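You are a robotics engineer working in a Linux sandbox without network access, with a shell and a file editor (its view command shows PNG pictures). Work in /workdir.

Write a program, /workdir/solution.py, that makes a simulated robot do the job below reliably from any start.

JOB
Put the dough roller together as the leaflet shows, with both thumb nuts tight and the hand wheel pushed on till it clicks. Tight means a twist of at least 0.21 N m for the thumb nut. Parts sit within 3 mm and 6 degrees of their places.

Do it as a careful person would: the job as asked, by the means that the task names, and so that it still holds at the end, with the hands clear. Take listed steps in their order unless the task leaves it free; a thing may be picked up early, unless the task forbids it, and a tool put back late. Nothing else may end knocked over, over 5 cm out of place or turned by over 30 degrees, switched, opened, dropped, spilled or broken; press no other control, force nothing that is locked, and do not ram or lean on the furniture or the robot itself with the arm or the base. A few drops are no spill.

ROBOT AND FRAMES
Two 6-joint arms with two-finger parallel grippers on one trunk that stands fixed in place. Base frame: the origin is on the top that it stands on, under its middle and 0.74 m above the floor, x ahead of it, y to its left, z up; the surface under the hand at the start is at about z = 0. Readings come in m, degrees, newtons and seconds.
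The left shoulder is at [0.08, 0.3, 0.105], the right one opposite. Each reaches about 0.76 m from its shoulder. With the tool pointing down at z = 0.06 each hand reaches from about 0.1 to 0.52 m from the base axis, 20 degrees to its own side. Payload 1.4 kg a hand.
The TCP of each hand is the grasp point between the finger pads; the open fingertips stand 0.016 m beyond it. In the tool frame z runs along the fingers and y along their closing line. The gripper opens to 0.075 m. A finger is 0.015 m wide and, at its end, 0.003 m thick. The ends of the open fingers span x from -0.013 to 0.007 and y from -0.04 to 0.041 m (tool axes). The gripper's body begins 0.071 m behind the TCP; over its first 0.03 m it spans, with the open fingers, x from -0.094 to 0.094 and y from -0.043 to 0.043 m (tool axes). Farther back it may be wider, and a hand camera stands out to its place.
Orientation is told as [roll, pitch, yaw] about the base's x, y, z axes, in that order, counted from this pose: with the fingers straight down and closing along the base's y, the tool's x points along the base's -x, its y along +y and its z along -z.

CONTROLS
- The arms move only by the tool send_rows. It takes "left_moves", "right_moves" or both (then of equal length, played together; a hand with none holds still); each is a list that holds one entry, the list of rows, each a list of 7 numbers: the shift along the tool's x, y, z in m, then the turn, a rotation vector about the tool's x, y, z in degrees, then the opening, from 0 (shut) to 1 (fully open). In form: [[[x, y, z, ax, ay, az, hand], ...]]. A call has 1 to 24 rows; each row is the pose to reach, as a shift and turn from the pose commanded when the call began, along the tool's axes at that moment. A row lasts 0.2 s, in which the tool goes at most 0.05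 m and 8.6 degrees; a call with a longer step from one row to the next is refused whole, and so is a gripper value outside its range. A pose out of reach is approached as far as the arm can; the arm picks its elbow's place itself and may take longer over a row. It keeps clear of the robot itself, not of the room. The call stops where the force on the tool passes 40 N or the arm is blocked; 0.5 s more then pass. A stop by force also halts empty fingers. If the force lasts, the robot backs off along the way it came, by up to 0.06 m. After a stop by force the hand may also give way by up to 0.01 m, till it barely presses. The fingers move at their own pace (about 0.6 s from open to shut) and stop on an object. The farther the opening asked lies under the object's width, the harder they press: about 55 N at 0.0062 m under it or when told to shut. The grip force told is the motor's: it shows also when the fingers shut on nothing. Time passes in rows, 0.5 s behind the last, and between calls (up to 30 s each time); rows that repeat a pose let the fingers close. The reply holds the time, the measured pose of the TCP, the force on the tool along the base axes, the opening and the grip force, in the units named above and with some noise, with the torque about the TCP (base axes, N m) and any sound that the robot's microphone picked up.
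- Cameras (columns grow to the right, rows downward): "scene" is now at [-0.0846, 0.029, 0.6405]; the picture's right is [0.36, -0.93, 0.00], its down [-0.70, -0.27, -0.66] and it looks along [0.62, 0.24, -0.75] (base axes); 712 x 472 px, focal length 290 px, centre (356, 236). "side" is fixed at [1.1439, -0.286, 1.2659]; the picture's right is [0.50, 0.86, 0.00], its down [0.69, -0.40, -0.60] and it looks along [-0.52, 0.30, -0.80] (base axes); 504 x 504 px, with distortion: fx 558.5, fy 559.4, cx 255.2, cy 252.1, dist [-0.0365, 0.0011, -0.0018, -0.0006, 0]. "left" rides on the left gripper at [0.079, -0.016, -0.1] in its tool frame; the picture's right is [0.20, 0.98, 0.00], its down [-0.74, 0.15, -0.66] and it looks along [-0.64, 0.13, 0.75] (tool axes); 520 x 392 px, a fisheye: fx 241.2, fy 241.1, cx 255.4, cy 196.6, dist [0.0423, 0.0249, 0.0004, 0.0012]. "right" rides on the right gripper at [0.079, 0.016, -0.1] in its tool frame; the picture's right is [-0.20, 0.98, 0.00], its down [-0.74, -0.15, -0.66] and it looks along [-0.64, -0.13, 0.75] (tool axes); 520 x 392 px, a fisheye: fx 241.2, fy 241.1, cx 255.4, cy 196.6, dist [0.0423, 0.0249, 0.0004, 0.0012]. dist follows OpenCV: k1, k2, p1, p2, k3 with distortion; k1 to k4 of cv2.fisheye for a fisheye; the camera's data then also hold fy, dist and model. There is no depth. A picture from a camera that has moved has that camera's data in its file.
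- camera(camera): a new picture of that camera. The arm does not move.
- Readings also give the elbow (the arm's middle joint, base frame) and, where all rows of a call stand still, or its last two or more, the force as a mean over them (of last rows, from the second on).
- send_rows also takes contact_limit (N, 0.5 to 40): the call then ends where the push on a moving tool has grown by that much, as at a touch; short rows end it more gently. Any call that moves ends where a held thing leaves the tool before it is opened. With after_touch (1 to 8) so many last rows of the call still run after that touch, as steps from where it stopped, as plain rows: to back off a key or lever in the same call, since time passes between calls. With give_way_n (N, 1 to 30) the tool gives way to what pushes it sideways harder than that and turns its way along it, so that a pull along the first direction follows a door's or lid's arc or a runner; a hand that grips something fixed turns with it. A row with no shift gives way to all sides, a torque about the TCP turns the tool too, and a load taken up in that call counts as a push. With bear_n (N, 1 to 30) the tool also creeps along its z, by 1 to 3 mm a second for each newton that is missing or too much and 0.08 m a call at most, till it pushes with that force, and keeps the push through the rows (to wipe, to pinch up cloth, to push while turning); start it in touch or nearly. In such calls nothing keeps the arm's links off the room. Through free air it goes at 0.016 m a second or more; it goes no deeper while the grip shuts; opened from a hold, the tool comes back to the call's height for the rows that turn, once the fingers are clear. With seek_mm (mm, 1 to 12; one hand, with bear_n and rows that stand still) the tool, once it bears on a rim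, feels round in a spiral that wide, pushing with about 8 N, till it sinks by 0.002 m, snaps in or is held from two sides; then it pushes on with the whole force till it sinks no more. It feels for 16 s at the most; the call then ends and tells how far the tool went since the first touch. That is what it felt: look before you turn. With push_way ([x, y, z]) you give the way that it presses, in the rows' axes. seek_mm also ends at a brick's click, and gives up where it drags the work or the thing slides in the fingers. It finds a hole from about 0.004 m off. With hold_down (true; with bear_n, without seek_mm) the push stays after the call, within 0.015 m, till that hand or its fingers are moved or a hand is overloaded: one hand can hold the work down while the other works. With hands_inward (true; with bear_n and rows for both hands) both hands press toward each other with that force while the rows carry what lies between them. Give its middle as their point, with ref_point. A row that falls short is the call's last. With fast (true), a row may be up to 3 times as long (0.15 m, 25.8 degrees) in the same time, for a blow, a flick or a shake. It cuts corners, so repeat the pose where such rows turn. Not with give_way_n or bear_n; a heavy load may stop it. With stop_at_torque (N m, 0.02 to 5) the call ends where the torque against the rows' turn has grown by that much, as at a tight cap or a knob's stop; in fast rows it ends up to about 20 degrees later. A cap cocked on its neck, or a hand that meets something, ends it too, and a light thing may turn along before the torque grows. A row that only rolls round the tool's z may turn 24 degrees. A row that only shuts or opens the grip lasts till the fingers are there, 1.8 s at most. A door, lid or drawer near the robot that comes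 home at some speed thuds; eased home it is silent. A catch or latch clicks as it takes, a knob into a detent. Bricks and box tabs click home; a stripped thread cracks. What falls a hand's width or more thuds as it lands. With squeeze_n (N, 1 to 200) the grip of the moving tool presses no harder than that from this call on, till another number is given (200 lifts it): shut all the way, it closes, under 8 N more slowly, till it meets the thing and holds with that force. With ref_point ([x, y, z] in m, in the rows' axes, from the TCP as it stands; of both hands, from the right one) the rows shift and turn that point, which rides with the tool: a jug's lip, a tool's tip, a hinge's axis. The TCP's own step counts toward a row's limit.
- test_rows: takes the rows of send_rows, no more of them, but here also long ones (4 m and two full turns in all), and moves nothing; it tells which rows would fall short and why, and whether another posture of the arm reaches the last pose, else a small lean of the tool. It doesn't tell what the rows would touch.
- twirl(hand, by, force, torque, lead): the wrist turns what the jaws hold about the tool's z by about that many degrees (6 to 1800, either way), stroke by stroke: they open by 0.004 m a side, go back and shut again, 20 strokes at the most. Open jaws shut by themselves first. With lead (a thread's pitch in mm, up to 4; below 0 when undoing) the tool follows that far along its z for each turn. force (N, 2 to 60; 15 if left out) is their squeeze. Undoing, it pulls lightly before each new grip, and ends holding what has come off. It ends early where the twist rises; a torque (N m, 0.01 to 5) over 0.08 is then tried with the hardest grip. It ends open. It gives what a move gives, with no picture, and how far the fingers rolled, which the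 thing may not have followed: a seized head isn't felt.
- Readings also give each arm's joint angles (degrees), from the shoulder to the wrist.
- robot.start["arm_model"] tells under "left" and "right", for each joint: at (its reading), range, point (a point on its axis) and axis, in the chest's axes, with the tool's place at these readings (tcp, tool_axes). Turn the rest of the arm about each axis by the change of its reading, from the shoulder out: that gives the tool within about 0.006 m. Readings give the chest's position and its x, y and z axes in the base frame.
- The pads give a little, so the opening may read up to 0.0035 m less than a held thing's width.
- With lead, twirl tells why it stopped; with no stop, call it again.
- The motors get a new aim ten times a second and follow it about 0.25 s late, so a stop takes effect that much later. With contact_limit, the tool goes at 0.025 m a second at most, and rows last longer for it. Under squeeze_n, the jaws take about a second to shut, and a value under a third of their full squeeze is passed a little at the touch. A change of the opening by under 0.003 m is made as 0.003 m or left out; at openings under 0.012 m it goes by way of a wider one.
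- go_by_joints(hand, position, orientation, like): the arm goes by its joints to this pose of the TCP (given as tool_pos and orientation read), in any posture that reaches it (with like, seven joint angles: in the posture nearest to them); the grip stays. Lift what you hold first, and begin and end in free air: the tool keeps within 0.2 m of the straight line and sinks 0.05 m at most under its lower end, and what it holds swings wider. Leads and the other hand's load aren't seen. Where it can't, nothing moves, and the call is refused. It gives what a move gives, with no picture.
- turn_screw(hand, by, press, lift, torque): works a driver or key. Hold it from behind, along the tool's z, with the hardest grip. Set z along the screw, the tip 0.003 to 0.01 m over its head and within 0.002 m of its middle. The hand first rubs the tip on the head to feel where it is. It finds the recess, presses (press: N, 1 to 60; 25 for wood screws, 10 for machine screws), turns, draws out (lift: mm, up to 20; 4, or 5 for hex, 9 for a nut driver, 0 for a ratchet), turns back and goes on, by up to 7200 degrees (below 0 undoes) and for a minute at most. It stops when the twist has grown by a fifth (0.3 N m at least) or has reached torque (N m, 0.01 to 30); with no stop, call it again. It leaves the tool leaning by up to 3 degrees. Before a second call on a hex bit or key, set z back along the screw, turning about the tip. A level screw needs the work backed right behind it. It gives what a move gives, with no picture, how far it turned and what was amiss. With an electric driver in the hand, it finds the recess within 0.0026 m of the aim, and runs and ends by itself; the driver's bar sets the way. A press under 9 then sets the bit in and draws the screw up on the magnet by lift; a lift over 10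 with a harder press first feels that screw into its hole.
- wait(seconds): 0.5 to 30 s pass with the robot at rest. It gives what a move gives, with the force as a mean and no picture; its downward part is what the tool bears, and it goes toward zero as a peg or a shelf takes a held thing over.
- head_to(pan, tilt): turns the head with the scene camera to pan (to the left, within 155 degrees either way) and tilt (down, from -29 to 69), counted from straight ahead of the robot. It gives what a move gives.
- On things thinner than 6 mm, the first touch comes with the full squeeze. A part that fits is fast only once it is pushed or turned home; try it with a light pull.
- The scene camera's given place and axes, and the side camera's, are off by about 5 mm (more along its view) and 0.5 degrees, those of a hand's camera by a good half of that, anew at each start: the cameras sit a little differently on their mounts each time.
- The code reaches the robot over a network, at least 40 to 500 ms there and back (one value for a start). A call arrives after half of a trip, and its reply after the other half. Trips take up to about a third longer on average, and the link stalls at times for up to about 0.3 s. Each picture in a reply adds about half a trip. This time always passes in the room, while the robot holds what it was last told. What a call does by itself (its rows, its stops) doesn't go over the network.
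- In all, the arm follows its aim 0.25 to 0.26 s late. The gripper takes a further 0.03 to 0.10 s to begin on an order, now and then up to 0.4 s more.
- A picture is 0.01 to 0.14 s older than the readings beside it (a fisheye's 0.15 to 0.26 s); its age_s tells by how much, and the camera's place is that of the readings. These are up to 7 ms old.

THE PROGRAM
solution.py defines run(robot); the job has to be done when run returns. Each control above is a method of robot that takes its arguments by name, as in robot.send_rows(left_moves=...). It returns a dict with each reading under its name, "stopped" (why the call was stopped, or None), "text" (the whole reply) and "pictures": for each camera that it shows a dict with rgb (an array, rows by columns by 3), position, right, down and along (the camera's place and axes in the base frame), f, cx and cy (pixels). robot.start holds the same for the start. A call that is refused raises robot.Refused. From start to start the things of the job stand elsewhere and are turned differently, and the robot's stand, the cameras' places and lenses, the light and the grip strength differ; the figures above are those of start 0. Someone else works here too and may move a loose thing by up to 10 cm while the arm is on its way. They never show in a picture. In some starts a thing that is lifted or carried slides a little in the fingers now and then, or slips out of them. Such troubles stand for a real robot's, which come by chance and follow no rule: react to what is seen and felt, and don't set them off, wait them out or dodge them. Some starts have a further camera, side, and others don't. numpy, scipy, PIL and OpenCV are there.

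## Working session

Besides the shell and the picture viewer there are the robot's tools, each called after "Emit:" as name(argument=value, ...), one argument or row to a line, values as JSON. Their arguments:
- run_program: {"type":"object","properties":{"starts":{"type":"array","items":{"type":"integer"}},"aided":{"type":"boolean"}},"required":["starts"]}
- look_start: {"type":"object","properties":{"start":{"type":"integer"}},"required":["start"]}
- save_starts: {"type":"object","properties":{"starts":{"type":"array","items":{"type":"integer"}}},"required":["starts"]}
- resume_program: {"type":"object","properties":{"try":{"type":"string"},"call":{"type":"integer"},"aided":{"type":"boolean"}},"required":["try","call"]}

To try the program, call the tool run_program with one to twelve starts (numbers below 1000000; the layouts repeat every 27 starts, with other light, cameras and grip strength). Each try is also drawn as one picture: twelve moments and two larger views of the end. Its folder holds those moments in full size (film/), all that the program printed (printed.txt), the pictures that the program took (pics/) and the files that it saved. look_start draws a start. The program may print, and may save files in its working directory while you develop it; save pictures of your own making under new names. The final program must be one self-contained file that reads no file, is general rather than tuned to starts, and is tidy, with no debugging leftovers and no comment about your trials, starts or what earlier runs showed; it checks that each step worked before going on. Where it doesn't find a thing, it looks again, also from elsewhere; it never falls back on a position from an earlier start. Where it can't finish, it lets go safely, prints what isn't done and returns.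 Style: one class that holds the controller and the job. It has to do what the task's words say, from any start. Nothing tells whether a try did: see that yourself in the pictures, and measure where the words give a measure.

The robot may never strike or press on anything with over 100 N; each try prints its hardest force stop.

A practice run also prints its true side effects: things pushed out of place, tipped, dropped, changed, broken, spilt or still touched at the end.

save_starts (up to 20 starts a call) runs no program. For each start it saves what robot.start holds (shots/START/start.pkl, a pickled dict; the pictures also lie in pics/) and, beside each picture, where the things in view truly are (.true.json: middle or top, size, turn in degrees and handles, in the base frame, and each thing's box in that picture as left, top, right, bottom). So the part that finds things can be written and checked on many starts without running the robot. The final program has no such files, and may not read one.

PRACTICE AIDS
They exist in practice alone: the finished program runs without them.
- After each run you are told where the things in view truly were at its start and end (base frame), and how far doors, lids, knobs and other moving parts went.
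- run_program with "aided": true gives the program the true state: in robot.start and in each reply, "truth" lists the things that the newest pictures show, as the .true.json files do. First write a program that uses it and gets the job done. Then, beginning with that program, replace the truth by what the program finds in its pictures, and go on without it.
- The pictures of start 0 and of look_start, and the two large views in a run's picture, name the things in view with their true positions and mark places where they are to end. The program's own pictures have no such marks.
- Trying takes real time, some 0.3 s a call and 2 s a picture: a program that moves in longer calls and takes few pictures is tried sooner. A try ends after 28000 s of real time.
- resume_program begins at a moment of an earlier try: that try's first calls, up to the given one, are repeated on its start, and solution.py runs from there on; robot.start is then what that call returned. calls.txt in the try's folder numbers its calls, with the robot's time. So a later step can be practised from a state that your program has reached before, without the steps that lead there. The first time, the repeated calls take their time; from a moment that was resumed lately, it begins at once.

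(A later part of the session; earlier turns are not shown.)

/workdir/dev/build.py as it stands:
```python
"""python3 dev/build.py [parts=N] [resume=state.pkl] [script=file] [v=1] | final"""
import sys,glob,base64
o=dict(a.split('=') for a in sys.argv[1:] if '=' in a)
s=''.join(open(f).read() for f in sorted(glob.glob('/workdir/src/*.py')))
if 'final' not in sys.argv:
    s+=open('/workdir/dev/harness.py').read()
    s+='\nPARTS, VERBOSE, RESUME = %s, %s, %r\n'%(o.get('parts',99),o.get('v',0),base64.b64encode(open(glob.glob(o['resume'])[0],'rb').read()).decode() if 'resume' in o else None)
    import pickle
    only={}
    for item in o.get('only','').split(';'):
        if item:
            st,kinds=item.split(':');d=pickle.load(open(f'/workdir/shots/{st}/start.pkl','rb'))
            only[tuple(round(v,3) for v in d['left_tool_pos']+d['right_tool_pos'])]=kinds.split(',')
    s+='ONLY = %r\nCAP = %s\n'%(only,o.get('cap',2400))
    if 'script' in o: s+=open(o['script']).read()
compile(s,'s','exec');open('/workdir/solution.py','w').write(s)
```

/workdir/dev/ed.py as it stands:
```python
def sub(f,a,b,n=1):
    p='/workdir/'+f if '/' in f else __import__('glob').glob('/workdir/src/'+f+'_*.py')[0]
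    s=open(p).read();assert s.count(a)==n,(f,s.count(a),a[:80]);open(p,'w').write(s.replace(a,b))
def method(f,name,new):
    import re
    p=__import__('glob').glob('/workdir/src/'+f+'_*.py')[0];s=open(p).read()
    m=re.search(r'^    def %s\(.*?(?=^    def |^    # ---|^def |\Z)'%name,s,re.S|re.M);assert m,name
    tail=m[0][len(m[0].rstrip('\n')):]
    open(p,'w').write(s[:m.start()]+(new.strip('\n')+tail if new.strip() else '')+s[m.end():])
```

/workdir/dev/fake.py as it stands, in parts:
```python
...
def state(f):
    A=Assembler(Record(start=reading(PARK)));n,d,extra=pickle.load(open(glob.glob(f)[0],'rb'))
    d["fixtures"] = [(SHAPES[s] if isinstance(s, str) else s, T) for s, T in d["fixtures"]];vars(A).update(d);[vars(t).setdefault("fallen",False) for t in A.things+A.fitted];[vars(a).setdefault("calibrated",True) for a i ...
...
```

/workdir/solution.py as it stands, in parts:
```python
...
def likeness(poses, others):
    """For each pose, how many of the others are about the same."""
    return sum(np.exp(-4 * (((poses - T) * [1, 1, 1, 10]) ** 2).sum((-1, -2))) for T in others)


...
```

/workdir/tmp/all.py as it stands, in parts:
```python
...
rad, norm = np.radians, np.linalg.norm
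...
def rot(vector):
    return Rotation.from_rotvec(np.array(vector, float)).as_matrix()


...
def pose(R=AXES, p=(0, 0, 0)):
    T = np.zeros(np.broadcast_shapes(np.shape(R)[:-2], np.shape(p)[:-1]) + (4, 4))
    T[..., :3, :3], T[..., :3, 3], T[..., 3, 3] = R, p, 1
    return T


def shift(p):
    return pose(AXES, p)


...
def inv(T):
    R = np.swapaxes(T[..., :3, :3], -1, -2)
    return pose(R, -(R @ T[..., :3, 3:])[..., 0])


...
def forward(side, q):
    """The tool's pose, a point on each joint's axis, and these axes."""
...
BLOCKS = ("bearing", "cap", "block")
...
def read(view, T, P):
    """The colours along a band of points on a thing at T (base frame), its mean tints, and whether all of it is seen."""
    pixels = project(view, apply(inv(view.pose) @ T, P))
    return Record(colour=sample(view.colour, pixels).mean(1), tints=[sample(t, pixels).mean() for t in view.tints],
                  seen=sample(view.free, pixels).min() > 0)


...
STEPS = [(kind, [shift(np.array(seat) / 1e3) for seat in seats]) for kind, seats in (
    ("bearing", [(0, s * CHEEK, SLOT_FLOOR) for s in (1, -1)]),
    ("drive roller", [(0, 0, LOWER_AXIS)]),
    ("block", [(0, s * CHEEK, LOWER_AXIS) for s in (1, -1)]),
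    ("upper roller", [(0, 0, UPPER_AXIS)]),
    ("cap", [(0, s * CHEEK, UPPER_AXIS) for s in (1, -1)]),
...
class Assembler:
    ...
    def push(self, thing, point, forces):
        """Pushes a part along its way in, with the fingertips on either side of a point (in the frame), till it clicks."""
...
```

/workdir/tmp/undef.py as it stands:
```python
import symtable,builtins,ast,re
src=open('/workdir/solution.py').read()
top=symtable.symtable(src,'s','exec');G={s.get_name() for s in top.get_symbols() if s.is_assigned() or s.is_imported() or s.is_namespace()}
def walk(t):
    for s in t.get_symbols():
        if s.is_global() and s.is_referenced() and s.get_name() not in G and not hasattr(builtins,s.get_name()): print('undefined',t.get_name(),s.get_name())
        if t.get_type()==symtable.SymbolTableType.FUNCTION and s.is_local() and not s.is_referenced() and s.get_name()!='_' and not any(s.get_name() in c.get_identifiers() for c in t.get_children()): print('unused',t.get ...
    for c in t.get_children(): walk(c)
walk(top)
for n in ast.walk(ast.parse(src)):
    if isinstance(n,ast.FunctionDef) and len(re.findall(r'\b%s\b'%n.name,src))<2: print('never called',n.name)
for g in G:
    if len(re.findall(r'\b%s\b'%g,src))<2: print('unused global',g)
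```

```bash
cd /workdir && diff -r src tmp/src_054; grep -n "def push" -A48 src/h_work.py | head -150; cat tmp/c28.py
```

```text
diff -r src/h_work.py tmp/src_054/h_work.py
294,295c294
<         ends = (self.frame @ shift(np.outer([0.004, 0.05], way)))[:, None] @ tools
<         merit = [np.maximum(self.merit(arm, ends, 0.022, None), self.merit(arm, ends, 0.022, thing) - 6).min(0)
---
>         merit = [np.min([self.merit(arm, self.frame @ shift(far * way) @ tools, 0.022, None) for far in (0.004, 0.05)], 0)
288:    def push(self, thing, point, forces):
289-        """Pushes a part along its way in, with the fingertips on either side of a point (in the frame), till it clicks."""
290-        way, slants, headings = HANDLING[thing.kind].way, range(-40, 41, 10), range(0, 360, 180 if thing.kind in BLOCKS else 30)
291-        R = Rotation.from_euler("XYZ", list(product(slants, slants, headings)), degrees=True).as_matrix()
292-        R = rot(np.cross(Z, way) * np.pi / 2) @ R @ DOWN
293-        tools = pose(R, point - R @ [0.001, 0, 0.016])
294-        ends = (self.frame @ shift(np.outer([0.004, 0.05], way)))[:, None] @ tools
295-        merit = [np.maximum(self.merit(arm, ends, 0.022, None), self.merit(arm, ends, 0.022, thing) - 6).min(0)
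296-                 - 30 * (1 + R[:, :, 2] @ way) for arm in self.arms]
297-        if not np.isfinite(np.max(merit)):
298-            return
299-        k, n = np.unravel_index(np.argmax(merit), np.shape(merit))
300-        away, near, nearer, beyond = self.frame @ shift(np.outer([0.05, 0.03, 0.02, -0.005], way)) @ tools[n]
301-        arm = self.arms[k]
302-        arm.opening = 0.022
303-        arm.failed.append(beyond)
304-        if self.travel(arm, self.posture(arm, away)):
305-            for tool in (near, nearer):
306-                self.sight_frame(arm, self.look(arm))
307-                self.glide(arm, tool)
308-                self.trim(arm, tool, TIP, variance(*(1.5 + 1.5 * np.abs(way)), 3, 3, 3))
309-            self.glide(arm, beyond, 0.15, free=False)
310-            for force in forces:
311-                if not self.snapped:
312-                    self.press(arm, -force * self.frame[:3, :3] @ way)
313-            self.rise(arm, 0.05, self.frame[:3, :3] @ way)
314-
315:    def push_on(self, wheel, seat):
316-        """Pushes the wheel along its shaft till it clicks."""
317-        for _ in range(6):
318-            if not self.snapped:
319-                self.push(wheel, seat[:3, 3] - 0.009 * Y, range(8, 37, 4))
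320-        if not self.snapped:
321-            raise RuntimeError("the wheel didn't click")
322-
323-    # ------------------------------------------------------------ the job
324-
325-    def find_frame(self, picture):
326-        view = self.scene_view(picture)
327-        for found in spot(view, "frame", np.array([0.38, 0.12]), 0.25, 2)[:1]:
328-            if found.quality > 0.65:
329-                self.frame = planar(*found.pose[:2, 3], wrap(yaw_of(found.pose), np.pi))
330-                self.fixtures = [(SHAPES["frame"], self.frame), (SHAPES["mast"], np.eye(4))]
331-
332-    def get_ready(self):
333-        """Finds the frame, learns where the hands and their cameras truly are, and seeks the parts."""
334-        pictures = self.robot.start["pictures"]
335-        self.find_frame(pictures["scene"])
336-        for pan in (0, 40, -30):
337-            if self.frame is None:
338-                self.find_frame(self.look_round(pan, 50))
339-        if self.frame is None:
340-            raise RuntimeError("the roller's frame wasn't found")
341-        for arm in self.arms:
342-            arm.mount = find_mount(view_of(pictures[arm.name]), arm.side, arm.width)
343-            self.sight_frame(arm, self.hand_view(arm, pictures[arm.name]))
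344-            self.anchor(arm)
345-            self.follow(arm, self.route(arm, self.parked(arm, np.degrees(arm.q[0]) * arm.side)), pause=1)
346-        for arm, turn in product(self.arms, (-5, -20, 10, -35)):
347-            if not arm.calibrated:
348-                x, y, _ = self.frame[:3, 3] - arm_base(arm.side)
349-                self.travel(arm, self.parked(arm, np.degrees(np.arctan2(y, x)) * arm.side + turn))
350-                self.sight_frame(arm, self.look(arm))
351-        self.search([kind for kind, _ in STEPS])
352-        on_table = [T[:2, 3] for shape, T in self.obstacles() if shape is not SHAPES["tin"]]
353-        on_table += [arm_base(arm.side)[:2] for arm in self.arms]
354-        self.places = PLACES[Delaunay(on_table).find_simplex(PLACES[:, :2]) >= 0]
355-
356-    def on_frame(self, thing):
357-        return thing.fallen and (np.abs((inv(self.frame) @ thing.pose)[:2, 3]) < [0.14, 0.18]).all()
358-
359-    def loose(self, kind):
360-        """The loose parts that will do as this kind, each in that kind's frame; those that lie best come first."""
361-        things = [t for t in self.things if t.kind == kind or {t.kind, kind} == set(BUSHES)]
362-        for thing in things:
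363-            if thing.kind != kind or kind in ("block", "plate") and thing.pose[2, 2] < -0.5:
exec(open('dev/fake.py').read())
R='runs/054_start181/pics/'
MMDEG = np.array([1e3] * 3 + [180 / np.pi] * 3)
_seek=seek
def seek(*a,**k):
    global F;F=_seek(*a,**k);F.view,F.shape=a[:2];return F
d=pickle.load(open('shots/181/start.pkl','rb'))
A=Assembler(Record(start=d));A.find_frame(picture(R+'000_scene'))
for arm in A.arms:
    arm.told=inv(forward(arm.side,arm.q)[0])@campose(d['pictures'][arm.name])
    arm.mount=find_mount(view_of(picture(R+'000_'+arm.name)),arm.side,arm.width)
def name(n): return glob.glob(R+f'{n:03d}_[lr]*.png')[0][:-4] if n else R+'000_left'
def sf(n,w):
    arm,v=shot(A,name(n),w);ok=A.sight_frame(arm,v);print(n,arm.name,ok,'%.2f %d'%(F.quality,F.support),np.degrees(arm.error[:6]).round(1));return arm,v
def show(): print('   known',' '.join('%s(%d,%d,%d|%.1f|%d)'%(t.kind[:5],*apply(t.pose,SHAPES[t.kind].centre)*1e3,t.pose[2,2],t.sure) for t in A.things if t.kind in BUSHES))
sf(0,.075);sf(9,.075)
A.arms[0].q=rad([145,45,25,80,0,0]);A.arms[1].q=rad([-130,20,62,80,0,0])
for p in sorted(glob.glob(R+'0[123]?_scene.png')):
    v=A.scene_view(picture(p[:-4]));A.find_leaflet(v);A.find_tins(v);A.survey(v)
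for t in A.things:
    if t.kind in STANDS: A.fixtures.append((SHAPES[STANDS[t.kind]],t.pose));print(t.kind,t.pose[:3,3])
A.things=[]
for kind,seats in STEPS:
    for s in seats: A.fitted.append(Record(kind=kind,pose=A.frame@s,fallen=True))
kinds = {id(s): k for k, s in SHAPES.items()}
d = {k: v for k, v in vars(A).items() if k not in ("robot", "reply", "fixtures", "built")}
d["fixtures"] = [(kinds.get(id(s)) or s, T) for s, T in A.fixtures];print([(s,T[:2,3]) for s,T in d['fixtures']])
pickle.dump((869,d,None),open('tmp/s181.pkl','wb'))
way=-Y;point=STEPS[-1][1][0][:3,3]-.009*Y;slants=range(-70,71,10);self=A
E=np.array(list(product(slants, slants, range(0,360,30))))
R = rot(np.cross(Z, way) * np.pi / 2) @ Rotation.from_euler("XYZ", E, degrees=True).as_matrix() @ DOWN
tools = pose(R, point - R @ [0.001, 0, 0.016])
for arm in A.arms:
    ms=np.array([self.merit(arm, self.frame @ shift(far * way) @ tools, 0.022, None) for far in (0.004,0.03, 0.05)]);es=np.array([self.ease(arm, self.frame @ shift(far * way) @ tools) for far in (0.004,.03, 0.05)])
    for lim in (30,40,50,60,70):
        ok=np.abs(E[:,:2]).max(1)<=lim;m=np.where(ok,ms.min(0)-30*(1+R[:,:,2]@way),-np.inf);print(arm.name,lim,np.isfinite(es[:,ok]).sum(1),np.isfinite(ms[:,ok]).sum(1),np.isfinite(m).sum(),E[m.argmax()],m.max(),ms[:,m.argmax()],np.degrees(A.posture(arm,A.frame@tools[m.argmax()])).round())
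```

```bash
cd /workdir && grep -n "def plan" -A95 src/g_job.py; cat dev/fake.py
```

```text
264:    def plan(self, thing, how, gives):
265-        """The best way to take a part: straight to its goal, or first to a place on the table from where it can be."""
266-        takes = [self.taking(arm, thing, how, thing.pose) for arm in self.arms]
267-        if max((take.merit - how.cost / 4).max() for take in takes) < -1.5:
268-            takes = [self.taking(arm, thing, how, thing.pose, how.skews) for arm in self.arms]
269-
270-        def choose(merits, bonus=0.0, stop=None):
271-            k, n = np.unravel_index(np.argmax(merits), np.shape(merits))
272-            return Record(merit=np.max(merits) + bonus, arm=self.arms[k], thing=thing, grasp=how.grasps[n], width=how.width[n],
273-                          tool=takes[k].tools[n], gape=takes[k].gapes[n], goal=gives[k][0][n] if stop is None else stop,
274-                          last=stop is None, reach=max((take.merit - how.cost / 4).max() for take in takes))
275-
276-        best = choose([take.merit + give for take, (_, give) in zip(takes, gives)])
277-        if best.merit > max(give.max() for _, give in gives) - 1.5 or thing.kind == "wheel":
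278-            return best
279-        headings = HEADINGS[:8] if how is HANDLING[thing.kind] and thing.kind in PERIODS else HEADINGS
280-        stops, room = self.stops(thing, headings @ lie_of(thing))
281-        steep = how.grasps[:, :3, 2] @ lie_of(thing)[2, :3] < -0.55
282-
283-        def rated(merits):
284-            return np.array([[self.ease(arm, stops @ how.grasps[n]) + merit[n] for n in np.argsort(-merit)[:12]]
285-                             for arm, merit in zip(self.arms, merits)]).max((0, 1))
286-
287-        firsts, seconds = [take.merit - how.cost / 4 for take in takes], [give for _, give in gives]
288-        detour = norm(stops[:, :3, 3] - self.frame[:3, 3] + 0.15 * X, axis=1)
289-        rough = rated(firsts) + rated(np.where(steep, seconds, -np.inf)) + 20 * room - detour
290-        for stop in stops[np.argsort(-rough)[:12 * np.isfinite(rough).any()]]:
291-            there = np.array([self.taking(arm, thing, how, stop).merit for arm in self.arms])
292-            plan = choose(there + firsts, (there + seconds).max() - 1.5, stop)
293-            best = plan if plan.merit > best.merit + 0.1 else best
294-        return best
295-
296-    def slides(self, thing):
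297-        """A part can be pushed by a side, and the bridge swung by an end. Gives the part's path, tool poses and the opening."""
298-        for face, slant in product(range(0, 360, 90), (0, 25, -25)):
299-            inward, way = turned(Z, [face, face + slant])[:, :3, 0]
300-            ray = 0.008 * Z - np.outer(np.arange(0, 0.15, 0.001), inward)
301-            beside = ray[np.argmax(distance(SHAPES[thing.kind], apply(inv(lie_of(thing)), ray)) > 0.017)]
302-            tools = holds([1e3 * beside], range(0, 360, 30), (0, 20, 40), 0, (0, 20, -20))[0]
303-            yield shift(np.outer([0.02, 0.04, 0.065], way)), tools, NARROW
304-        for end, angle in product(HALF_TURN, (-10, 10)) if thing.kind == "bridge" else ():
305-            pivot = end @ shift(-CHEEK / 1e3 * Y)
306-            yield pivot @ turned(Z, angle * np.arange(1, 4)) @ inv(pivot), end @ BRIDGE_END, 0.04
307-
308-    def shoves(self, thing):
309-        """Ways to slide a part to a better place: merit, arm, opening, and the tool's first and last pose in the part's frame."""
310-        lie = lie_of(thing)
311-        how, ground = HANDLING[thing.kind] if lie[2, 2] > 0.5 else TIPPING[thing.kind], thing.pose @ inv(lie)
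312-
313-        def worth(T):
314-            reach = min(norm(T[:3, 3] - arm_base(arm.side)) for arm in self.arms)
315-            return max(-4, *(self.taking(arm, thing, how, T).merit.max() for arm in self.arms)) - 20 * abs(reach - 0.35)
316-
317-        present = worth(thing.pose)
318-        for path, grasps, gape in self.slides(thing):
319-            places = ground @ path @ lie
320-            P = apply(places, SHAPES[thing.kind].P[::10]) + 0.008 * thing.fallen * Z
321-            if room_for(P, 0.0, self.obstacles(thing)).min() < 0.004:
322-                continue
323-            gain, slant = worth(places[-1]), np.abs(unit(path[-1, :2, 3])).min()
324-            tools = ground @ np.array([shift(HOVER * Z), np.eye(4), path[-1]])[:, None] @ grasps
325-            for arm in self.arms if gain > present else ():
326-                merit = self.merit(arm, tools, gape, thing).min(0) + 2 * (tools[1, :, :3, 2] @ -Z)
327-                yield merit.max() + gain - slant, arm, gape, *inv(thing.pose) @ tools[1:, merit.argmax()]
exec(open('/workdir/dev/lib.py').read())
def reading(qs):
    d={'stopped':None}
    for (n,side),q in zip((('left',1),('right',-1)),qs):
        T=forward(side,q)[0];d[n+'_tool_pos']=T[:3,3];d[n+'_orientation']=Rotation.from_matrix(T[:3,:3]@DOWN).as_euler('xyz',degrees=True);d[n+'_width']=.075;d[n+'_joint angles']=[0,0,0,90,0,0,0]
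    return d
PARK=[rad([135,10,75,70,0,0]),rad([-60,-10,85,70,0,0])]
def world(st):
    A=Assembler(Record(start=reading(PARK)));ps=[picture(f) for f in scenes(st)[-3:]]
    f=A.find_frame(ps[0]);vs=[A.scene_view(p) for p in ps];l=A.find_leaflet(vs[0])
    for v in (vs[1],vs[0],vs[2]): A.survey(v)
    return A,vs,f,l
def campose(p): return pose(rot(rotvec(np.array([p['right'],p['down'],p['along']]).T)),p['position'])
def replay010():
    d=pickle.load(open('/workdir/shots/0/start.pkl','rb'));A=Assembler(Record(start=d));A.find_frame(d['pictures']['scene'])
    for arm in A.arms:
        arm.told=inv(forward(arm.side,arm.q)[0])@campose(d['pictures'][arm.name]);arm.mount=find_mount(view_of(d['pictures'][arm.name]),arm.side,.075)[0]
    return A
def shot(A,path,width):
    p=picture(path);arm=A.arms['right' in path];arm.q=inverse(arm.side,campose(p)@inv(arm.told));arm.width=width
    A.robot=Record(camera=lambda camera:{'pictures':{camera:p}});return arm,A.look(arm)
def state(f):
    A=Assembler(Record(start=reading(PARK)));n,d,extra=pickle.load(open(glob.glob(f)[0],'rb'))
    d["fixtures"] = [(SHAPES[s] if isinstance(s, str) else s, T) for s, T in d["fixtures"]];vars(A).update(d);[vars(t).setdefault("fallen",False) for t in A.things+A.fitted];[vars(a).setdefault("calibrated",True) for a in A.arms];return A,extra
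def shots_of(run):
    "call number -> picture path"
    calls=[int(l.split()[0]) for l in open(f'/workdir/runs/{run}/calls.txt') if 'camera' in l and l.split()[0].isdigit()]
    pics=sorted((f[:-4] for f in glob.glob(f'/workdir/runs/{run}/pics/*.png') if '/000_' not in f),key=lambda f:int(f.split('/')[-1].split('_')[0]))
    assert len(calls)==len(pics),(len(calls),len(pics))
    return dict(zip(calls,pics))
```

```bash
cd /workdir && grep -n "def merit" -A22 src/*.py; grep -n "def likeness" -A14 src/*.py; grep -n "def stops" -A16 src/g_job.py; cat tmp/c31.py; sed -n 363,460p src/h_work.py
```

```text
src/g_job.py:179:    def merit(self, arm, tools, width, thing, grace=0.0):
src/g_job.py-180-        """The same, with the room round the hand."""
src/g_job.py-181-        merit = self.ease(arm, tools)
src/g_job.py-182-        able = np.isfinite(merit)
src/g_job.py-183-        if able.any():
src/g_job.py-184-            room = self.room(arm, self.posture(arm, tools[able]), np.broadcast_to(width, able.shape)[able], thing) + grace
src/g_job.py-185-            merit[able] += np.where(room > -TOUCH, -2 * ramp(room, 0.01, TOUCH) ** 2 - 3 * ramp(room, TOUCH, -TOUCH), -np.inf)
src/g_job.py-186-        return merit
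src/g_job.py-187-
src/g_job.py-188-    def taking(self, arm, thing, how, T, skews=((0, 0),)):
src/g_job.py-189-        """For each grasp of a part that stands at T: its merit, the tool's pose in the part's frame, and the opening."""
src/g_job.py-190-        tips, shape, up, ways = shift(apply(how.grasps, TIP[None])[:, 0]), SHAPES[thing.kind], T[2, :3], []
src/g_job.py-191-        for skew, tilt in skews:
src/g_job.py-192-            tools = tips @ pose(rot(rad(skew) * up) @ rot(rad(tilt) * np.cross(up, how.grasps[:, :3, 1]))) @ inv(tips) @ how.grasps
src/g_job.py-193-            gape = np.minimum(how.width + 0.016 + 0.0004 * abs(skew), FULL_OPENING)
src/g_job.py-194-            merit = sum(self.merit(arm, shift(rise * Z) @ T @ tools, gape, thing) for rise in (0, HOVER)) / 2
src/g_job.py-195-            ways.append((merit - np.hypot(skew, 1.5 * tilt) / 15, tools, gape))
src/g_job.py-196-        merit, tools, gapes = map(np.array, zip(*ways))
src/g_job.py-197-        best, hand = (merit.argmax(0), np.arange(len(tips))), hand_balls(arm.side, how.width + 0.016)
src/g_job.py-198-        clash = room_for(apply(how.grasps, hand[..., :3]), hand[..., 3], [(shape, np.eye(4))]) < 0.004
src/g_job.py-199-        blind = ramp(self.outlook(arm, shift(HOVER * Z) @ T @ tools[best], apply(T, tips[0, :3, 3]), thing), 0.6, -1)
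src/g_job.py-200-        return Record(merit=np.where(clash, -np.inf, merit.max(0) - 1.5 * blind), tools=tools[best], gapes=gapes[best])
src/g_job.py-201-
src/a_geom.py:80:def likeness(poses, others):
src/a_geom.py-81-    """For each pose, how many of the others are about the same."""
src/a_geom.py-82-    return sum(np.exp(-4 * (((poses - T) * [1, 1, 1, 10]) ** 2).sum((-1, -2))) for T in others)
src/a_geom.py-83-
src/a_geom.py-84-
src/a_geom.py-85-def between(A, B, count):
src/a_geom.py-86-    d = np.outer(np.arange(1, count + 1) / count, gap(A, B))
src/a_geom.py-87-    return pose(rot(d[:, 3:]) @ A[:3, :3], A[:3, 3] + d[:, :3])
src/a_geom.py-88-
src/a_geom.py-89-
src/a_geom.py-90-def yaw_of(T):
src/a_geom.py-91-    return np.arctan2(T[..., 1, 0] - T[..., 0, 1], T[..., 0, 0] + T[..., 1, 1])
src/a_geom.py-92-
src/a_geom.py-93-
src/a_geom.py-94-def wrap(angle, period=2 * np.pi):
257:    def stops(self, thing, lies):
258-        """The poses in which a part can be laid on the table in one of these ways, and the room round each."""
259-        stops, P = (shift(self.free_places()[:, None]) @ lies).reshape(-1, 4, 4), SHAPES[thing.kind].P
260-        P = apply(stops, P[::len(P) // 40])
261-        room = np.minimum(room_for(P, 0.0, self.obstacles(thing), 0.04), room_at_bases(P, -0.025))
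262-        return stops[room > 0.025], room[room > 0.025]
263-
264-    def plan(self, thing, how, gives):
265-        """The best way to take a part: straight to its goal, or first to a place on the table from where it can be."""
266-        takes = [self.taking(arm, thing, how, thing.pose) for arm in self.arms]
267-        if max((take.merit - how.cost / 4).max() for take in takes) < -1.5:
268-            takes = [self.taking(arm, thing, how, thing.pose, how.skews) for arm in self.arms]
269-
270-        def choose(merits, bonus=0.0, stop=None):
271-            k, n = np.unravel_index(np.argmax(merits), np.shape(merits))
272-            return Record(merit=np.max(merits) + bonus, arm=self.arms[k], thing=thing, grasp=how.grasps[n], width=how.width[n],
273-                          tool=takes[k].tools[n], gape=takes[k].gapes[n], goal=gives[k][0][n] if stop is None else stop,
exec(open('dev/fake.py').read())
A,_=state('tmp/s171_55.pkl');seat=STEPS[0][1][1];arm=A.arms[1]
t=Record(kind='bearing',pose=planar(.722,-.211,rad(-51)),fallen=False,home=None,sure=True);A.things.append(t)
gives=[A.giving(a,t,seat) for a in A.arms];p=A.plan(t,HANDLING['bearing'],gives);print('plan',p.merit,p.reach,[round(s[0],1) for s in A.shoves(t)])
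H,L,Tl=range(0,360,10),range(20,71,10),(0,15,-15,30,-30)
G=holds([(0,0,10)],H,L,0,Tl)[0];E=np.array(list(product(H,L,Tl)))
m=A.merit(arm,np.array([shift(HOVER*Z),np.eye(4),shift([-.06,.02,0])])[:,None]@t.pose@G,.06,t).min(0)
for k in np.argsort(-m)[:8]: print(E[k],m[k])
print(np.isfinite(m).sum())
A.forget(t);A.loose('bearing');rng=np.random.default_rng(0)
_plan=A.plan
def plan(thing,how,gives):
    print('    gives',[(s[0][:2,3].round(2),int(np.isfinite(m).sum()),m.max().round(1)) for s,m in gives]);return _plan(thing,how,gives)
A.plan=plan
for k in range(7):
    plans=[A.moving(t,True) for t in A.loose('bearing')];p=max(plans,key=lambda p:p.merit)
    print([(float(round(q.merit,1)),q.goal[2,:3].round()) for q in plans],p.arm.name,p.goal[:2,3],np.degrees(yaw_of(p.goal)).round());p.thing.pose=shift(rng.normal(size=3)*[.004,.004,0])@p.goal
    if p.goal[2,2]>.8: break
            if thing.kind != kind or kind in ("block", "plate") and thing.pose[2, 2] < -0.5:
                thing.kind, thing.pose = kind, thing.pose @ FLIPS[kind]
        ranks = [round(t.pose[2, 2] - 0.3) + 3 * self.on_frame(t) for t in things]
        return [thing for thing, rank in zip(things, ranks) if rank == max(ranks)]

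    def candidates(self, kind):
        """The parts to choose from. They are sought if none is known, and looked at from close by if in doubt."""
        searches = 0
        for _ in range(20):
            things = self.loose(kind)
            upright = bool(things) and things[0].pose[2, 2] > 0.8
            doubtful = [t for t in (things if upright else self.things) if t.kind == kind and not t.sure]
            if doubtful:
                if not self.confirm(self.look_at(doubtful[0]), doubtful[0]):
                    self.hunt(doubtful[0])
            elif not upright and self.missing(family_of(kind)) > 0 and searches < 3:
                self.search(family_of(kind))
                searches += 1
                if searches == 2:
                    self.upset.add(family_of(kind))
                    self.mistaken = []
            else:
                break
        if not self.loose(kind):
            raise RuntimeError(f"no {kind} was found")
        return self.loose(kind)

    def choose(self, kind, seat):
        """The best next move toward getting a part into a seat."""
        things = self.candidates(kind)
        if things[0].pose[2, 2] > 0.8 or kind not in BLOCKS:
            gives = [self.giving(arm, things[0], seat) for arm in self.arms]
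            plans = [self.plan(thing, HANDLING[kind], gives) for thing in things]
        else:
            plans = [self.moving(thing, True) for thing in things]
        plan = max(plans, key=lambda plan: (plan.merit, plan.reach))
        return plan.reach < -2.5 and self.clearing(plan.thing, plan.reach) or plan

    def carry_out(self, plan):
        """True if the plan's part is in its seat afterwards."""
        arm, thing, up = plan.arm, plan.thing, plan.thing.pose[2, :3]
        hard = plan.reach < (-2.5 if thing.kind in ("plate", "bridge") else -4.5)
        if hard and thing.kind not in STANDS and thing.pose[2, 3] < 0.05 and self.shove(thing, plan.reach):
            return False
        if not np.isfinite(plan.merit):
            self.distrust(thing)
            return False
        if not self.pick(plan):
            return False
        if plan.last:
            return self.put_in(arm, plan.goal) and self.check(arm, thing, plan.goal, 0.55)
        self.put_down(arm, plan.goal)
        thing.sure = thing.pose[2, :3] @ up > 0.9
        return False

    def begin_afresh(self):
        self.snapped = False
        for arm in self.arms:
            arm.failed, arm.looked = [], []

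    def recover(self, lost, seat):
        """Seeks a part that was lost. Gives it if it has fallen into its seat."""
        place = self.frame @ seat
        self.forget(lost)
        self.hunt(lost)
        if self.missing(family_of(lost.kind)) > 0 and norm((lost.pose - place)[:2, 3]) < 0.05:
            lost.pose, lost.fallen = place, True
            self.things.append(lost)
        for thing in self.loose(lost.kind):
            over_seat = norm((thing.pose - place)[:2, 3]) < 0.006 and thing.pose[2, 2] > 0.95
            if over_seat and self.check(self.look_at(thing), thing, seat, 0.65):
                return thing

    def fit_part(self, kind, seat):
        """Gets a part of this kind into a seat, trying anew after whatever goes amiss."""
        self.begin_afresh()
        lost = None
        for _ in range(20):
            plan, known = self.choose(kind, seat), len(self.things)
            try:
                if self.carry_out(plan):
                    return plan.thing
            except InterruptedError:
                self.rise(plan.arm, 0.02)
            lost = plan.thing if len(self.things) < known else lost
            thing = lost and self.missing(family_of(lost.kind)) > 0 and self.recover(lost, seat)
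            if thing:
                return thing
        raise RuntimeError(f"the {kind} couldn't be put in")

    def withdraw(self):
        """Puts back what is still held, and takes the hands clear."""
        for arm in sorted(self.arms, key=lambda arm: not arm.held):
            with suppress(*TROUBLES, self.robot.Refused):
                if arm.held:
                    self.put_down(arm, arm.held.home)
            with suppress(*TROUBLES, self.robot.Refused):
                self.travel(arm, self.parked(arm))
```

```bash
cd /workdir && cat > tmp/c32.py <<'E'
exec(open('dev/fake.py').read())
A,_=state('tmp/s181.pkl')
w=[t for t in A.fitted if t.kind=='wheel'][0]
seat=STEPS[-1][1][0]
base=w.pose.copy()
def travel(arm,q,*a,**k):
    T=forward(arm.side,q)[0];print('   travel',arm.name,np.degrees(q).round(),'slant',np.degrees(np.arccos((A.frame[:3,1]@T[:3,2]))).round());return False
A.travel=travel
for out in (0,.0035,.008,.012):
    for tilt in (0,5,-5):
        w.pose=A.frame@shift(-out*Y)@pose(rot(Z*rad(tilt))@seat[:3,:3],seat[:3,3])
        for a in A.arms:a.failed=[]
        print(out,tilt);A.push(w,seat[:3,3]-.009*Y,[8])
for t in A.fitted:
    if t.kind in BLOCKS or t.kind=='bridge':
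        for a in A.arms:a.failed=[]
        print(t.kind);A.push(t,(inv(A.frame)@t.pose)[:3,3]+.03*Z,[8])
E
python3 dev/build.py final; time python3 tmp/c32.py
```

```text
0 0
   travel right [ 81.   9. 173. -79. -41. -83.] slant 11.0
0 5
   travel right [ 24.  -1. 172. -70.  45.  54.] slant 24.0
0 -5
   travel right [ 81.   9. 173. -79. -41. -83.] slant 11.0
0.0035 0
   travel right [ 81.   9. 173. -79. -41. -83.] slant 11.0
0.0035 5
   travel right [ 81.   9. 173. -79. -41. -83.] slant 11.0
0.0035 -5
   travel right [ 81.   9. 173. -79. -41. -83.] slant 11.0
0.008 0
   travel right [ 81.   9. 173. -79. -41. -83.] slant 11.0
0.008 5
   travel right [ 81.   9. 173. -79. -41. -83.] slant 11.0
0.008 -5
   travel right [ 81.   9. 173. -79. -41. -83.] slant 11.0
0.012 0
   travel right [ 81.   9. 173. -79. -41. -83.] slant 11.0
0.012 5
   travel right [ 81.   9. 173. -79. -41. -83.] slant 11.0
0.012 -5
   travel right [ 81.   9. 173. -79. -41. -83.] slant 11.0
bearing
bearing
block
block
cap
   travel left [-18.  35.  39.  86.   1.  31.] slant 81.0
cap
   travel left [-47.  22.  59.  82.   2.   1.] slant 89.0
bridge
   travel left [-35.  12.  70.  80.  -2. 102.] slant 89.0
real	0m3.435s
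user	0m5.656s
sys	0m0.195s
```

```bash
cd /workdir && python3 - <<'E'
exec(open('dev/ed.py').read())
sub('g',"""+ 20 * room - detour
""","""+ 20 * room - detour
        rough[likeness(stops, [thing.pose]) > 0.8] = -np.inf
""")
E
diff -r src tmp/src_054; python3 dev/build.py final; python3 tmp/undef.py | grep -v unused; awk 'length>135' solution.py; wc -l solution.py; time python3 tmp/c31.py | tail -12; python3 tmp/c32.py | tail -7; cp solution.py tmp/solution_055.py; rm -rf tmp/src_055; cp -r src tmp/src_055; diff solution.py tmp/solution_054.py
```

```text
diff -r src/g_job.py tmp/src_054/g_job.py
290d289
<         rough[likeness(stops, [thing.pose]) > 0.8] = -np.inf
diff -r src/h_work.py tmp/src_054/h_work.py
294,295c294
<         ends = (self.frame @ shift(np.outer([0.004, 0.05], way)))[:, None] @ tools
<         merit = [np.maximum(self.merit(arm, ends, 0.022, None), self.merit(arm, ends, 0.022, thing) - 6).min(0)
---
>         merit = [np.min([self.merit(arm, self.frame @ shift(far * way) @ tools, 0.022, None) for far in (0.004, 0.05)], 0)
never called __init__
2124 solution.py
[  0  20 -15] -inf
[ 0 20 30] -inf
[  0  20 -30] -inf
[ 0 30  0] -inf
[ 0 30 15] -inf
[  0  30 -15] -inf
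0
    gives [(array([0.2 , 0.11]), 116, np.float64(-0.0)), (array([ 0.2 , -0.13]), 136, np.float64(-0.0))]
    gives [(array([0.2 , 0.11]), 116, np.float64(-0.0)), (array([ 0.36, -0.21]), 136, np.float64(-0.0))]
[(-2.1, array([ 0., -1.,  0.])), (-1.3, array([1., 0., 0.]))] right [ 0.36 -0.21] 90.0
    gives [(array([0.2, 0.1]), 60, np.float64(-0.0)), (array([ 0.36, -0.22]), 60, np.float64(-0.0))]
[(-1.3, array([0., 0., 1.]))] right [ 0.36 -0.22] 90.0
block
cap
   travel left [-18.  35.  39.  86.   1.  31.] slant 81.0
cap
   travel left [-47.  22.  59.  82.   2.   1.] slant 89.0
bridge
   travel left [-35.  12.  70.  80.  -2. 102.] slant 89.0
1603d1602
<         rough[likeness(stops, [thing.pose]) > 0.8] = -np.inf
1935,1936c1934
<         ends = (self.frame @ shift(np.outer([0.004, 0.05], way)))[:, None] @ tools
<         merit = [np.maximum(self.merit(arm, ends, 0.022, None), self.merit(arm, ends, 0.022, thing) - 6).min(0)
---
>         merit = [np.min([self.merit(arm, self.frame @ shift(far * way) @ tools, 0.022, None) for far in (0.004, 0.05)], 0)
real	0m1.875s
user	0m2.108s
sys	0m0.181s
```

Emit:
run_program(
  starts=[183,184,185,186,187,188,189,190,191,208],
)

```text
start 183: the program ran to its end; ended at 1791 s after 767 calls; force stops 0; side effects: none; picture: runs/056_start183/film.png
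truly, at the start (base frame, m): 
truly, at the end (base frame, m): bronze bush middle [0.418, 0.27, 0.06], turned -89.0 degrees; bronze bush middle [0.418, 0.27, 0.127], turned -89.0 degrees; gap block middle [0.421, 0.039, 0.094], turned 91.0 degrees; bronze bush middle [0.421, 0.039, 0.06], turned 91.0 degrees; bronze bush middle [0.421, 0.039, 0.127], turned -89.0 degrees; gap block middle [0.418, 0.27, 0.094], turned 91.0 degrees; long roller middle [0.42, 0.15, 0.069], turned 1.0 degrees; short roller middle [0.42, 0.161, 0.116], turned 1.0 degrees; top bridge middle [0.419, 0.154, 0.149], turned 91.0 degrees; feed board middle [0.488, 0.155, 0.084], turned -89.0 degrees; feed board middle [0.351, 0.154, 0.084], turned -89.0 degrees; thumb nut middle [0.446, 0.269, 0.155], turned -100.0 degrees; thumb nut middle [0.449, 0.04, 0.155], turned 146.0 degrees; hand wheel middle [0.422, -0.003, 0.069], turned 1.0 degrees; roller rest middle [0.311, 0.415, 0.011], turned -82.0 degrees
Done: all parts are seated, the nuts took 0.46 and 0.48 N m, and the wheel clicked.

start 184: the program ran to its end; ended at 1726 s after 785 calls; force stops 0; side effects: none; picture: runs/056_start184/film.png
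truly, at the start (base frame, m): 
truly, at the end (base frame, m): bronze bush middle [0.395, 0.242, 0.06], turned 88.0 degrees; bronze bush middle [0.394, 0.242, 0.127], turned -92.0 degrees; gap block middle [0.386, 0.011, 0.094], turned -92.0 degrees; bronze bush middle [0.386, 0.011, 0.06], turned -92.0 degrees; bronze bush middle [0.386, 0.012, 0.127], turned 88.0 degrees; gap block middle [0.395, 0.242, 0.094], turned 88.0 degrees; long roller middle [0.39, 0.122, 0.069], turned -2.0 degrees; short roller middle [0.391, 0.133, 0.116], turned -2.0 degrees; top bridge middle [0.391, 0.125, 0.149], turned -92.0 degrees; feed board middle [0.459, 0.123, 0.084], turned -92.0 degrees; feed board middle [0.323, 0.129, 0.084], turned 88.0 degrees; thumb nut middle [0.415, 0.01, 0.155], turned -92.0 degrees; thumb nut middle [0.423, 0.24, 0.155], turned -5.0 degrees; hand wheel middle [0.385, -0.031, 0.069], turned -2.0 degrees; roller rest middle [0.275, 0.449, 0.011], turned -81.0 degrees
Done: all parts are seated, the nuts took 0.47 and 0.60 N m, and the wheel clicked.

start 185: the program ran to its end; ended at 1795 s after 731 calls; force stops 1, the hardest at 40 N; side effects: none; picture: runs/056_start185/film.png
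truly, at the start (base frame, m): 
truly, at the end (base frame, m): bronze bush middle [0.397, 0.093, 0.06], turned 86.0 degrees; bronze bush middle [0.414, 0.323, 0.127], turned -94.0 degrees; gap block middle [0.414, 0.323, 0.094], turned -94.0 degrees; bronze bush middle [0.415, 0.323, 0.06], turned 86.0 degrees; bronze bush middle [0.397, 0.092, 0.127], turned -95.0 degrees; gap block middle [0.397, 0.093, 0.094], turned 84.0 degrees; long roller middle [0.406, 0.204, 0.069], turned -4.0 degrees; short roller middle [0.406, 0.214, 0.116], turned -4.0 degrees; top bridge middle [0.406, 0.207, 0.149], turned 86.0 degrees; feed board middle [0.338, 0.213, 0.084], turned -94.0 degrees; feed board middle [0.474, 0.202, 0.084], turned -94.0 degrees; thumb nut middle [0.442, 0.32, 0.155], turned -25.0 degrees; thumb nut middle [0.425, 0.091, 0.155], turned -123.0 degrees; hand wheel middle [0.394, 0.05, 0.069], turned -4.0 degrees; roller rest middle [0.378, 0.476, 0.011], turned -91.0 degrees
Done: all parts are seated, the nuts took 0.48 and 0.56 N m, and the wheel clicked.

start 186: the program ran to its end; ended at 1813 s after 820 calls; force stops 0; side effects: none; picture: runs/056_start186/film.png
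truly, at the start (base frame, m): 
truly, at the end (base frame, m): bronze bush middle [0.357, 0.326, 0.06], turned 90.0 degrees; bronze bush middle [0.358, 0.326, 0.127], turned -90.0 degrees; gap block middle [0.357, 0.095, 0.094], turned -90.0 degrees; bronze bush middle [0.357, 0.095, 0.06], turned 90.0 degrees; bronze bush middle [0.357, 0.095, 0.127], turned 90.0 degrees; gap block middle [0.358, 0.326, 0.094], turned 90.0 degrees; long roller middle [0.357, 0.206, 0.069], turned 0.0 degrees; short roller middle [0.358, 0.217, 0.116], turned 0.0 degrees; top bridge middle [0.358, 0.209, 0.149], turned -90.0 degrees; feed board middle [0.426, 0.21, 0.084], turned -90.0 degrees; feed board middle [0.289, 0.21, 0.084], turned -90.0 degrees; thumb nut middle [0.386, 0.095, 0.155], turned -142.0 degrees; thumb nut middle [0.386, 0.325, 0.155], turned -174.0 degrees; hand wheel middle [0.357, 0.053, 0.069], turned 180.0 degrees; roller rest middle [0.298, 0.497, 0.011], turned -86.0 degrees
Done: all parts are seated, the nuts took 0.48 and 0.58 N m, and the wheel clicked.

start 187: the program ran to its end; ended at 1695 s after 813 calls; force stops 0; side effects: none; picture: runs/056_start187/film.png
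truly, at the start (base frame, m): 
truly, at the end (base frame, m): bronze bush middle [0.409, 0.233, 0.06], turned 83.0 degrees; bronze bush middle [0.408, 0.233, 0.127], turned -97.0 degrees; gap block middle [0.409, 0.233, 0.094], turned 83.0 degrees; bronze bush middle [0.38, 0.004, 0.06], turned 82.0 degrees; bronze bush middle [0.38, 0.004, 0.127], turned -97.0 degrees; gap block middle [0.38, 0.004, 0.094], turned -97.0 degrees; long roller middle [0.393, 0.114, 0.069], turned -7.0 degrees; short roller middle [0.395, 0.125, 0.116], turned -7.0 degrees; top bridge middle [0.395, 0.118, 0.149], turned -97.0 degrees; feed board middle [0.461, 0.11, 0.084], turned 83.0 degrees; feed board middle [0.326, 0.127, 0.084], turned -97.0 degrees; thumb nut middle [0.408, 0.001, 0.155], turned 76.0 degrees; thumb nut middle [0.436, 0.229, 0.155], turned 7.0 degrees; hand wheel middle [0.375, -0.038, 0.069], turned -7.0 degrees; roller rest middle [0.374, 0.397, 0.011], turned -116.0 degrees
Done: all parts are seated, the nuts took 0.57 and 0.51 N m, and the wheel clicked.

start 188: the program ran to its end; ended at 1881 s after 875 calls; force stops 0; side effects: none; picture: runs/056_start188/film.png
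truly, at the start (base frame, m): 
truly, at the end (base frame, m): bronze bush middle [0.359, 0.194, 0.06], turned -104.0 degrees; bronze bush middle [0.359, 0.195, 0.127], turned -104.0 degrees; gap block middle [0.359, 0.194, 0.094], turned -104.0 degrees; bronze bush middle [0.303, -0.029, 0.06], turned -104.0 degrees; bronze bush middle [0.303, -0.03, 0.127], turned -104.0 degrees; gap block middle [0.304, -0.03, 0.094], turned -104.0 degrees; long roller middle [0.33, 0.078, 0.069], turned -14.0 degrees; short roller middle [0.333, 0.089, 0.116], turned -14.0 degrees; top bridge middle [0.332, 0.082, 0.149], turned 76.0 degrees; feed board middle [0.265, 0.099, 0.084], turned 77.0 degrees; feed board middle [0.397, 0.066, 0.084], turned 76.0 degrees; thumb nut middle [0.331, -0.036, 0.155], turned 74.0 degrees; thumb nut middle [0.386, 0.187, 0.155], turned 97.0 degrees; hand wheel middle [0.293, -0.071, 0.069], turned -14.0 degrees; roller rest middle [0.324, 0.366, 0.011], turned -87.0 degrees; flour tin middle [0.447, -0.472, 0.091], turned -104.0 degrees
Done: all parts are seated, the nuts took 0.52 and 0.49 N m, and the wheel clicked.

start 189: the program ran to its end; ended at 1903 s after 802 calls; force stops 0; side effects: none; picture: runs/056_start189/film.png
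truly, at the start (base frame, m): 
truly, at the end (base frame, m): bronze bush middle [0.385, 0.376, 0.06], turned 94.0 degrees; bronze bush middle [0.385, 0.376, 0.127], turned -86.0 degrees; gap block middle [0.399, 0.145, 0.094], turned 93.0 degrees; bronze bush middle [0.399, 0.145, 0.06], turned 93.0 degrees; bronze bush middle [0.399, 0.145, 0.127], turned -86.0 degrees; gap block middle [0.385, 0.376, 0.094], turned -86.0 degrees; long roller middle [0.392, 0.256, 0.069], turned 3.0 degrees; short roller middle [0.392, 0.267, 0.116], turned 4.0 degrees; top bridge middle [0.392, 0.26, 0.149], turned 94.0 degrees; feed board middle [0.461, 0.265, 0.084], turned -86.0 degrees; feed board middle [0.324, 0.256, 0.084], turned 94.0 degrees; thumb nut middle [0.428, 0.147, 0.155], turned 19.0 degrees; thumb nut middle [0.413, 0.377, 0.155], turned 150.0 degrees; hand wheel middle [0.401, 0.103, 0.069], turned 3.0 degrees; roller rest middle [0.23, 0.507, 0.011], turned -82.0 degrees
Done: all parts are seated, the nuts took 0.63 and 0.57 N m, and the wheel clicked.

start 190: the program ran to its end; ended at 1945 s after 777 calls; force stops 0; side effects: none; picture: runs/056_start190/film.png
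truly, at the start (base frame, m): 
truly, at the end (base frame, m): bronze bush middle [0.391, 0.067, 0.06], turned -91.0 degrees; bronze bush middle [0.396, 0.299, 0.127], turned -91.0 degrees; gap block middle [0.396, 0.299, 0.094], turned -91.0 degrees; bronze bush middle [0.396, 0.299, 0.06], turned -91.0 degrees; bronze bush middle [0.392, 0.068, 0.127], turned -92.0 degrees; gap block middle [0.391, 0.068, 0.094], turned 89.0 degrees; long roller middle [0.393, 0.179, 0.069], turned -1.0 degrees; short roller middle [0.394, 0.189, 0.116], turned -1.0 degrees; top bridge middle [0.394, 0.183, 0.149], turned 89.0 degrees; feed board middle [0.462, 0.181, 0.084], turned -91.0 degrees; feed board middle [0.326, 0.185, 0.084], turned 89.0 degrees; thumb nut middle [0.424, 0.297, 0.155], turned 1.0 degrees; thumb nut middle [0.42, 0.067, 0.155], turned -29.0 degrees; hand wheel middle [0.39, 0.025, 0.069], turned -1.0 degrees; roller rest middle [0.302, 0.448, 0.011], turned -71.0 degrees
Done: all parts are seated, the nuts took 0.48 and 0.63 N m, and the wheel clicked.

start 191: the program ran to its end; ended at 1776 s after 796 calls; force stops 0; side effects: none; picture: runs/056_start191/film.png
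truly, at the start (base frame, m): 
truly, at the end (base frame, m): bronze bush middle [0.352, 0.134, 0.06], turned 100.0 degrees; bronze bush middle [0.311, 0.361, 0.127], turned -79.0 degrees; gap block middle [0.311, 0.361, 0.094], turned 101.0 degrees; bronze bush middle [0.31, 0.361, 0.06], turned 101.0 degrees; bronze bush middle [0.352, 0.135, 0.127], turned -79.0 degrees; gap block middle [0.352, 0.134, 0.094], turned 100.0 degrees; long roller middle [0.332, 0.244, 0.069], turned 10.0 degrees; short roller middle [0.331, 0.254, 0.116], turned 10.0 degrees; top bridge middle [0.332, 0.248, 0.149], turned -79.0 degrees; feed board middle [0.398, 0.26, 0.084], turned -79.0 degrees; feed board middle [0.264, 0.235, 0.084], turned -79.0 degrees; thumb nut middle [0.338, 0.366, 0.155], turned 10.0 degrees; thumb nut middle [0.38, 0.14, 0.155], turned -114.0 degrees; hand wheel middle [0.359, 0.092, 0.069], turned 10.0 degrees; roller rest middle [0.135, 0.503, 0.011], turned -89.0 degrees; dough roller leaflet middle [0.528, 0.428, 0.133], turned -76.0 degrees
Done: all parts are seated, the nuts took 0.52 and 0.54 N m, and the wheel clicked.

start 208: the program ran to its end; ended at 1391 s after 477 calls; force stops 0; side effects: none; picture: runs/056_start208/film.png
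truly, at the start (base frame, m): 
truly, at the end (base frame, m): bronze bush middle [0.03, 0.054, 0.01], turned -102.0 degrees; bronze bush middle [0.326, 0.02, 0.06], turned 46.0 degrees; gap block middle [0.487, 0.186, 0.094], turned 46.0 degrees; bronze bush middle [0.487, 0.186, 0.127], turned -134.0 degrees; gap block middle [0.327, 0.019, 0.094], turned 46.0 degrees; long roller middle [0.401, 0.097, 0.069], turned -44.0 degrees; short roller middle [0.411, 0.107, 0.116], turned -44.0 degrees; top bridge middle [0.663, 0.506, 0.011], turned -54.0 degrees; feed board middle [0.166, 0.138, 0.006], turned -147.0 degrees; feed board middle [0.315, -0.306, 0.006], turned -22.0 degrees; thumb nut middle [0.019, -0.166, 0.009], turned 155.0 degrees; thumb nut middle [0.176, -0.253, 0.009], turned -142.0 degrees; hand wheel middle [0.194, -0.135, 0.052], turned 171.0 degrees; flour tin middle [0.23, -0.435, 0.091], turned -134.0 degrees; semolina tin middle [0.412, -0.582, 0.091], turned 46.0 degrees; wheel rest middle [0.195, -0.115, 0.014], turned -99.0 degrees
Stopped: no cap was found. Not done: cap, bridge, nut, nut, plate, plate, wheel.
```

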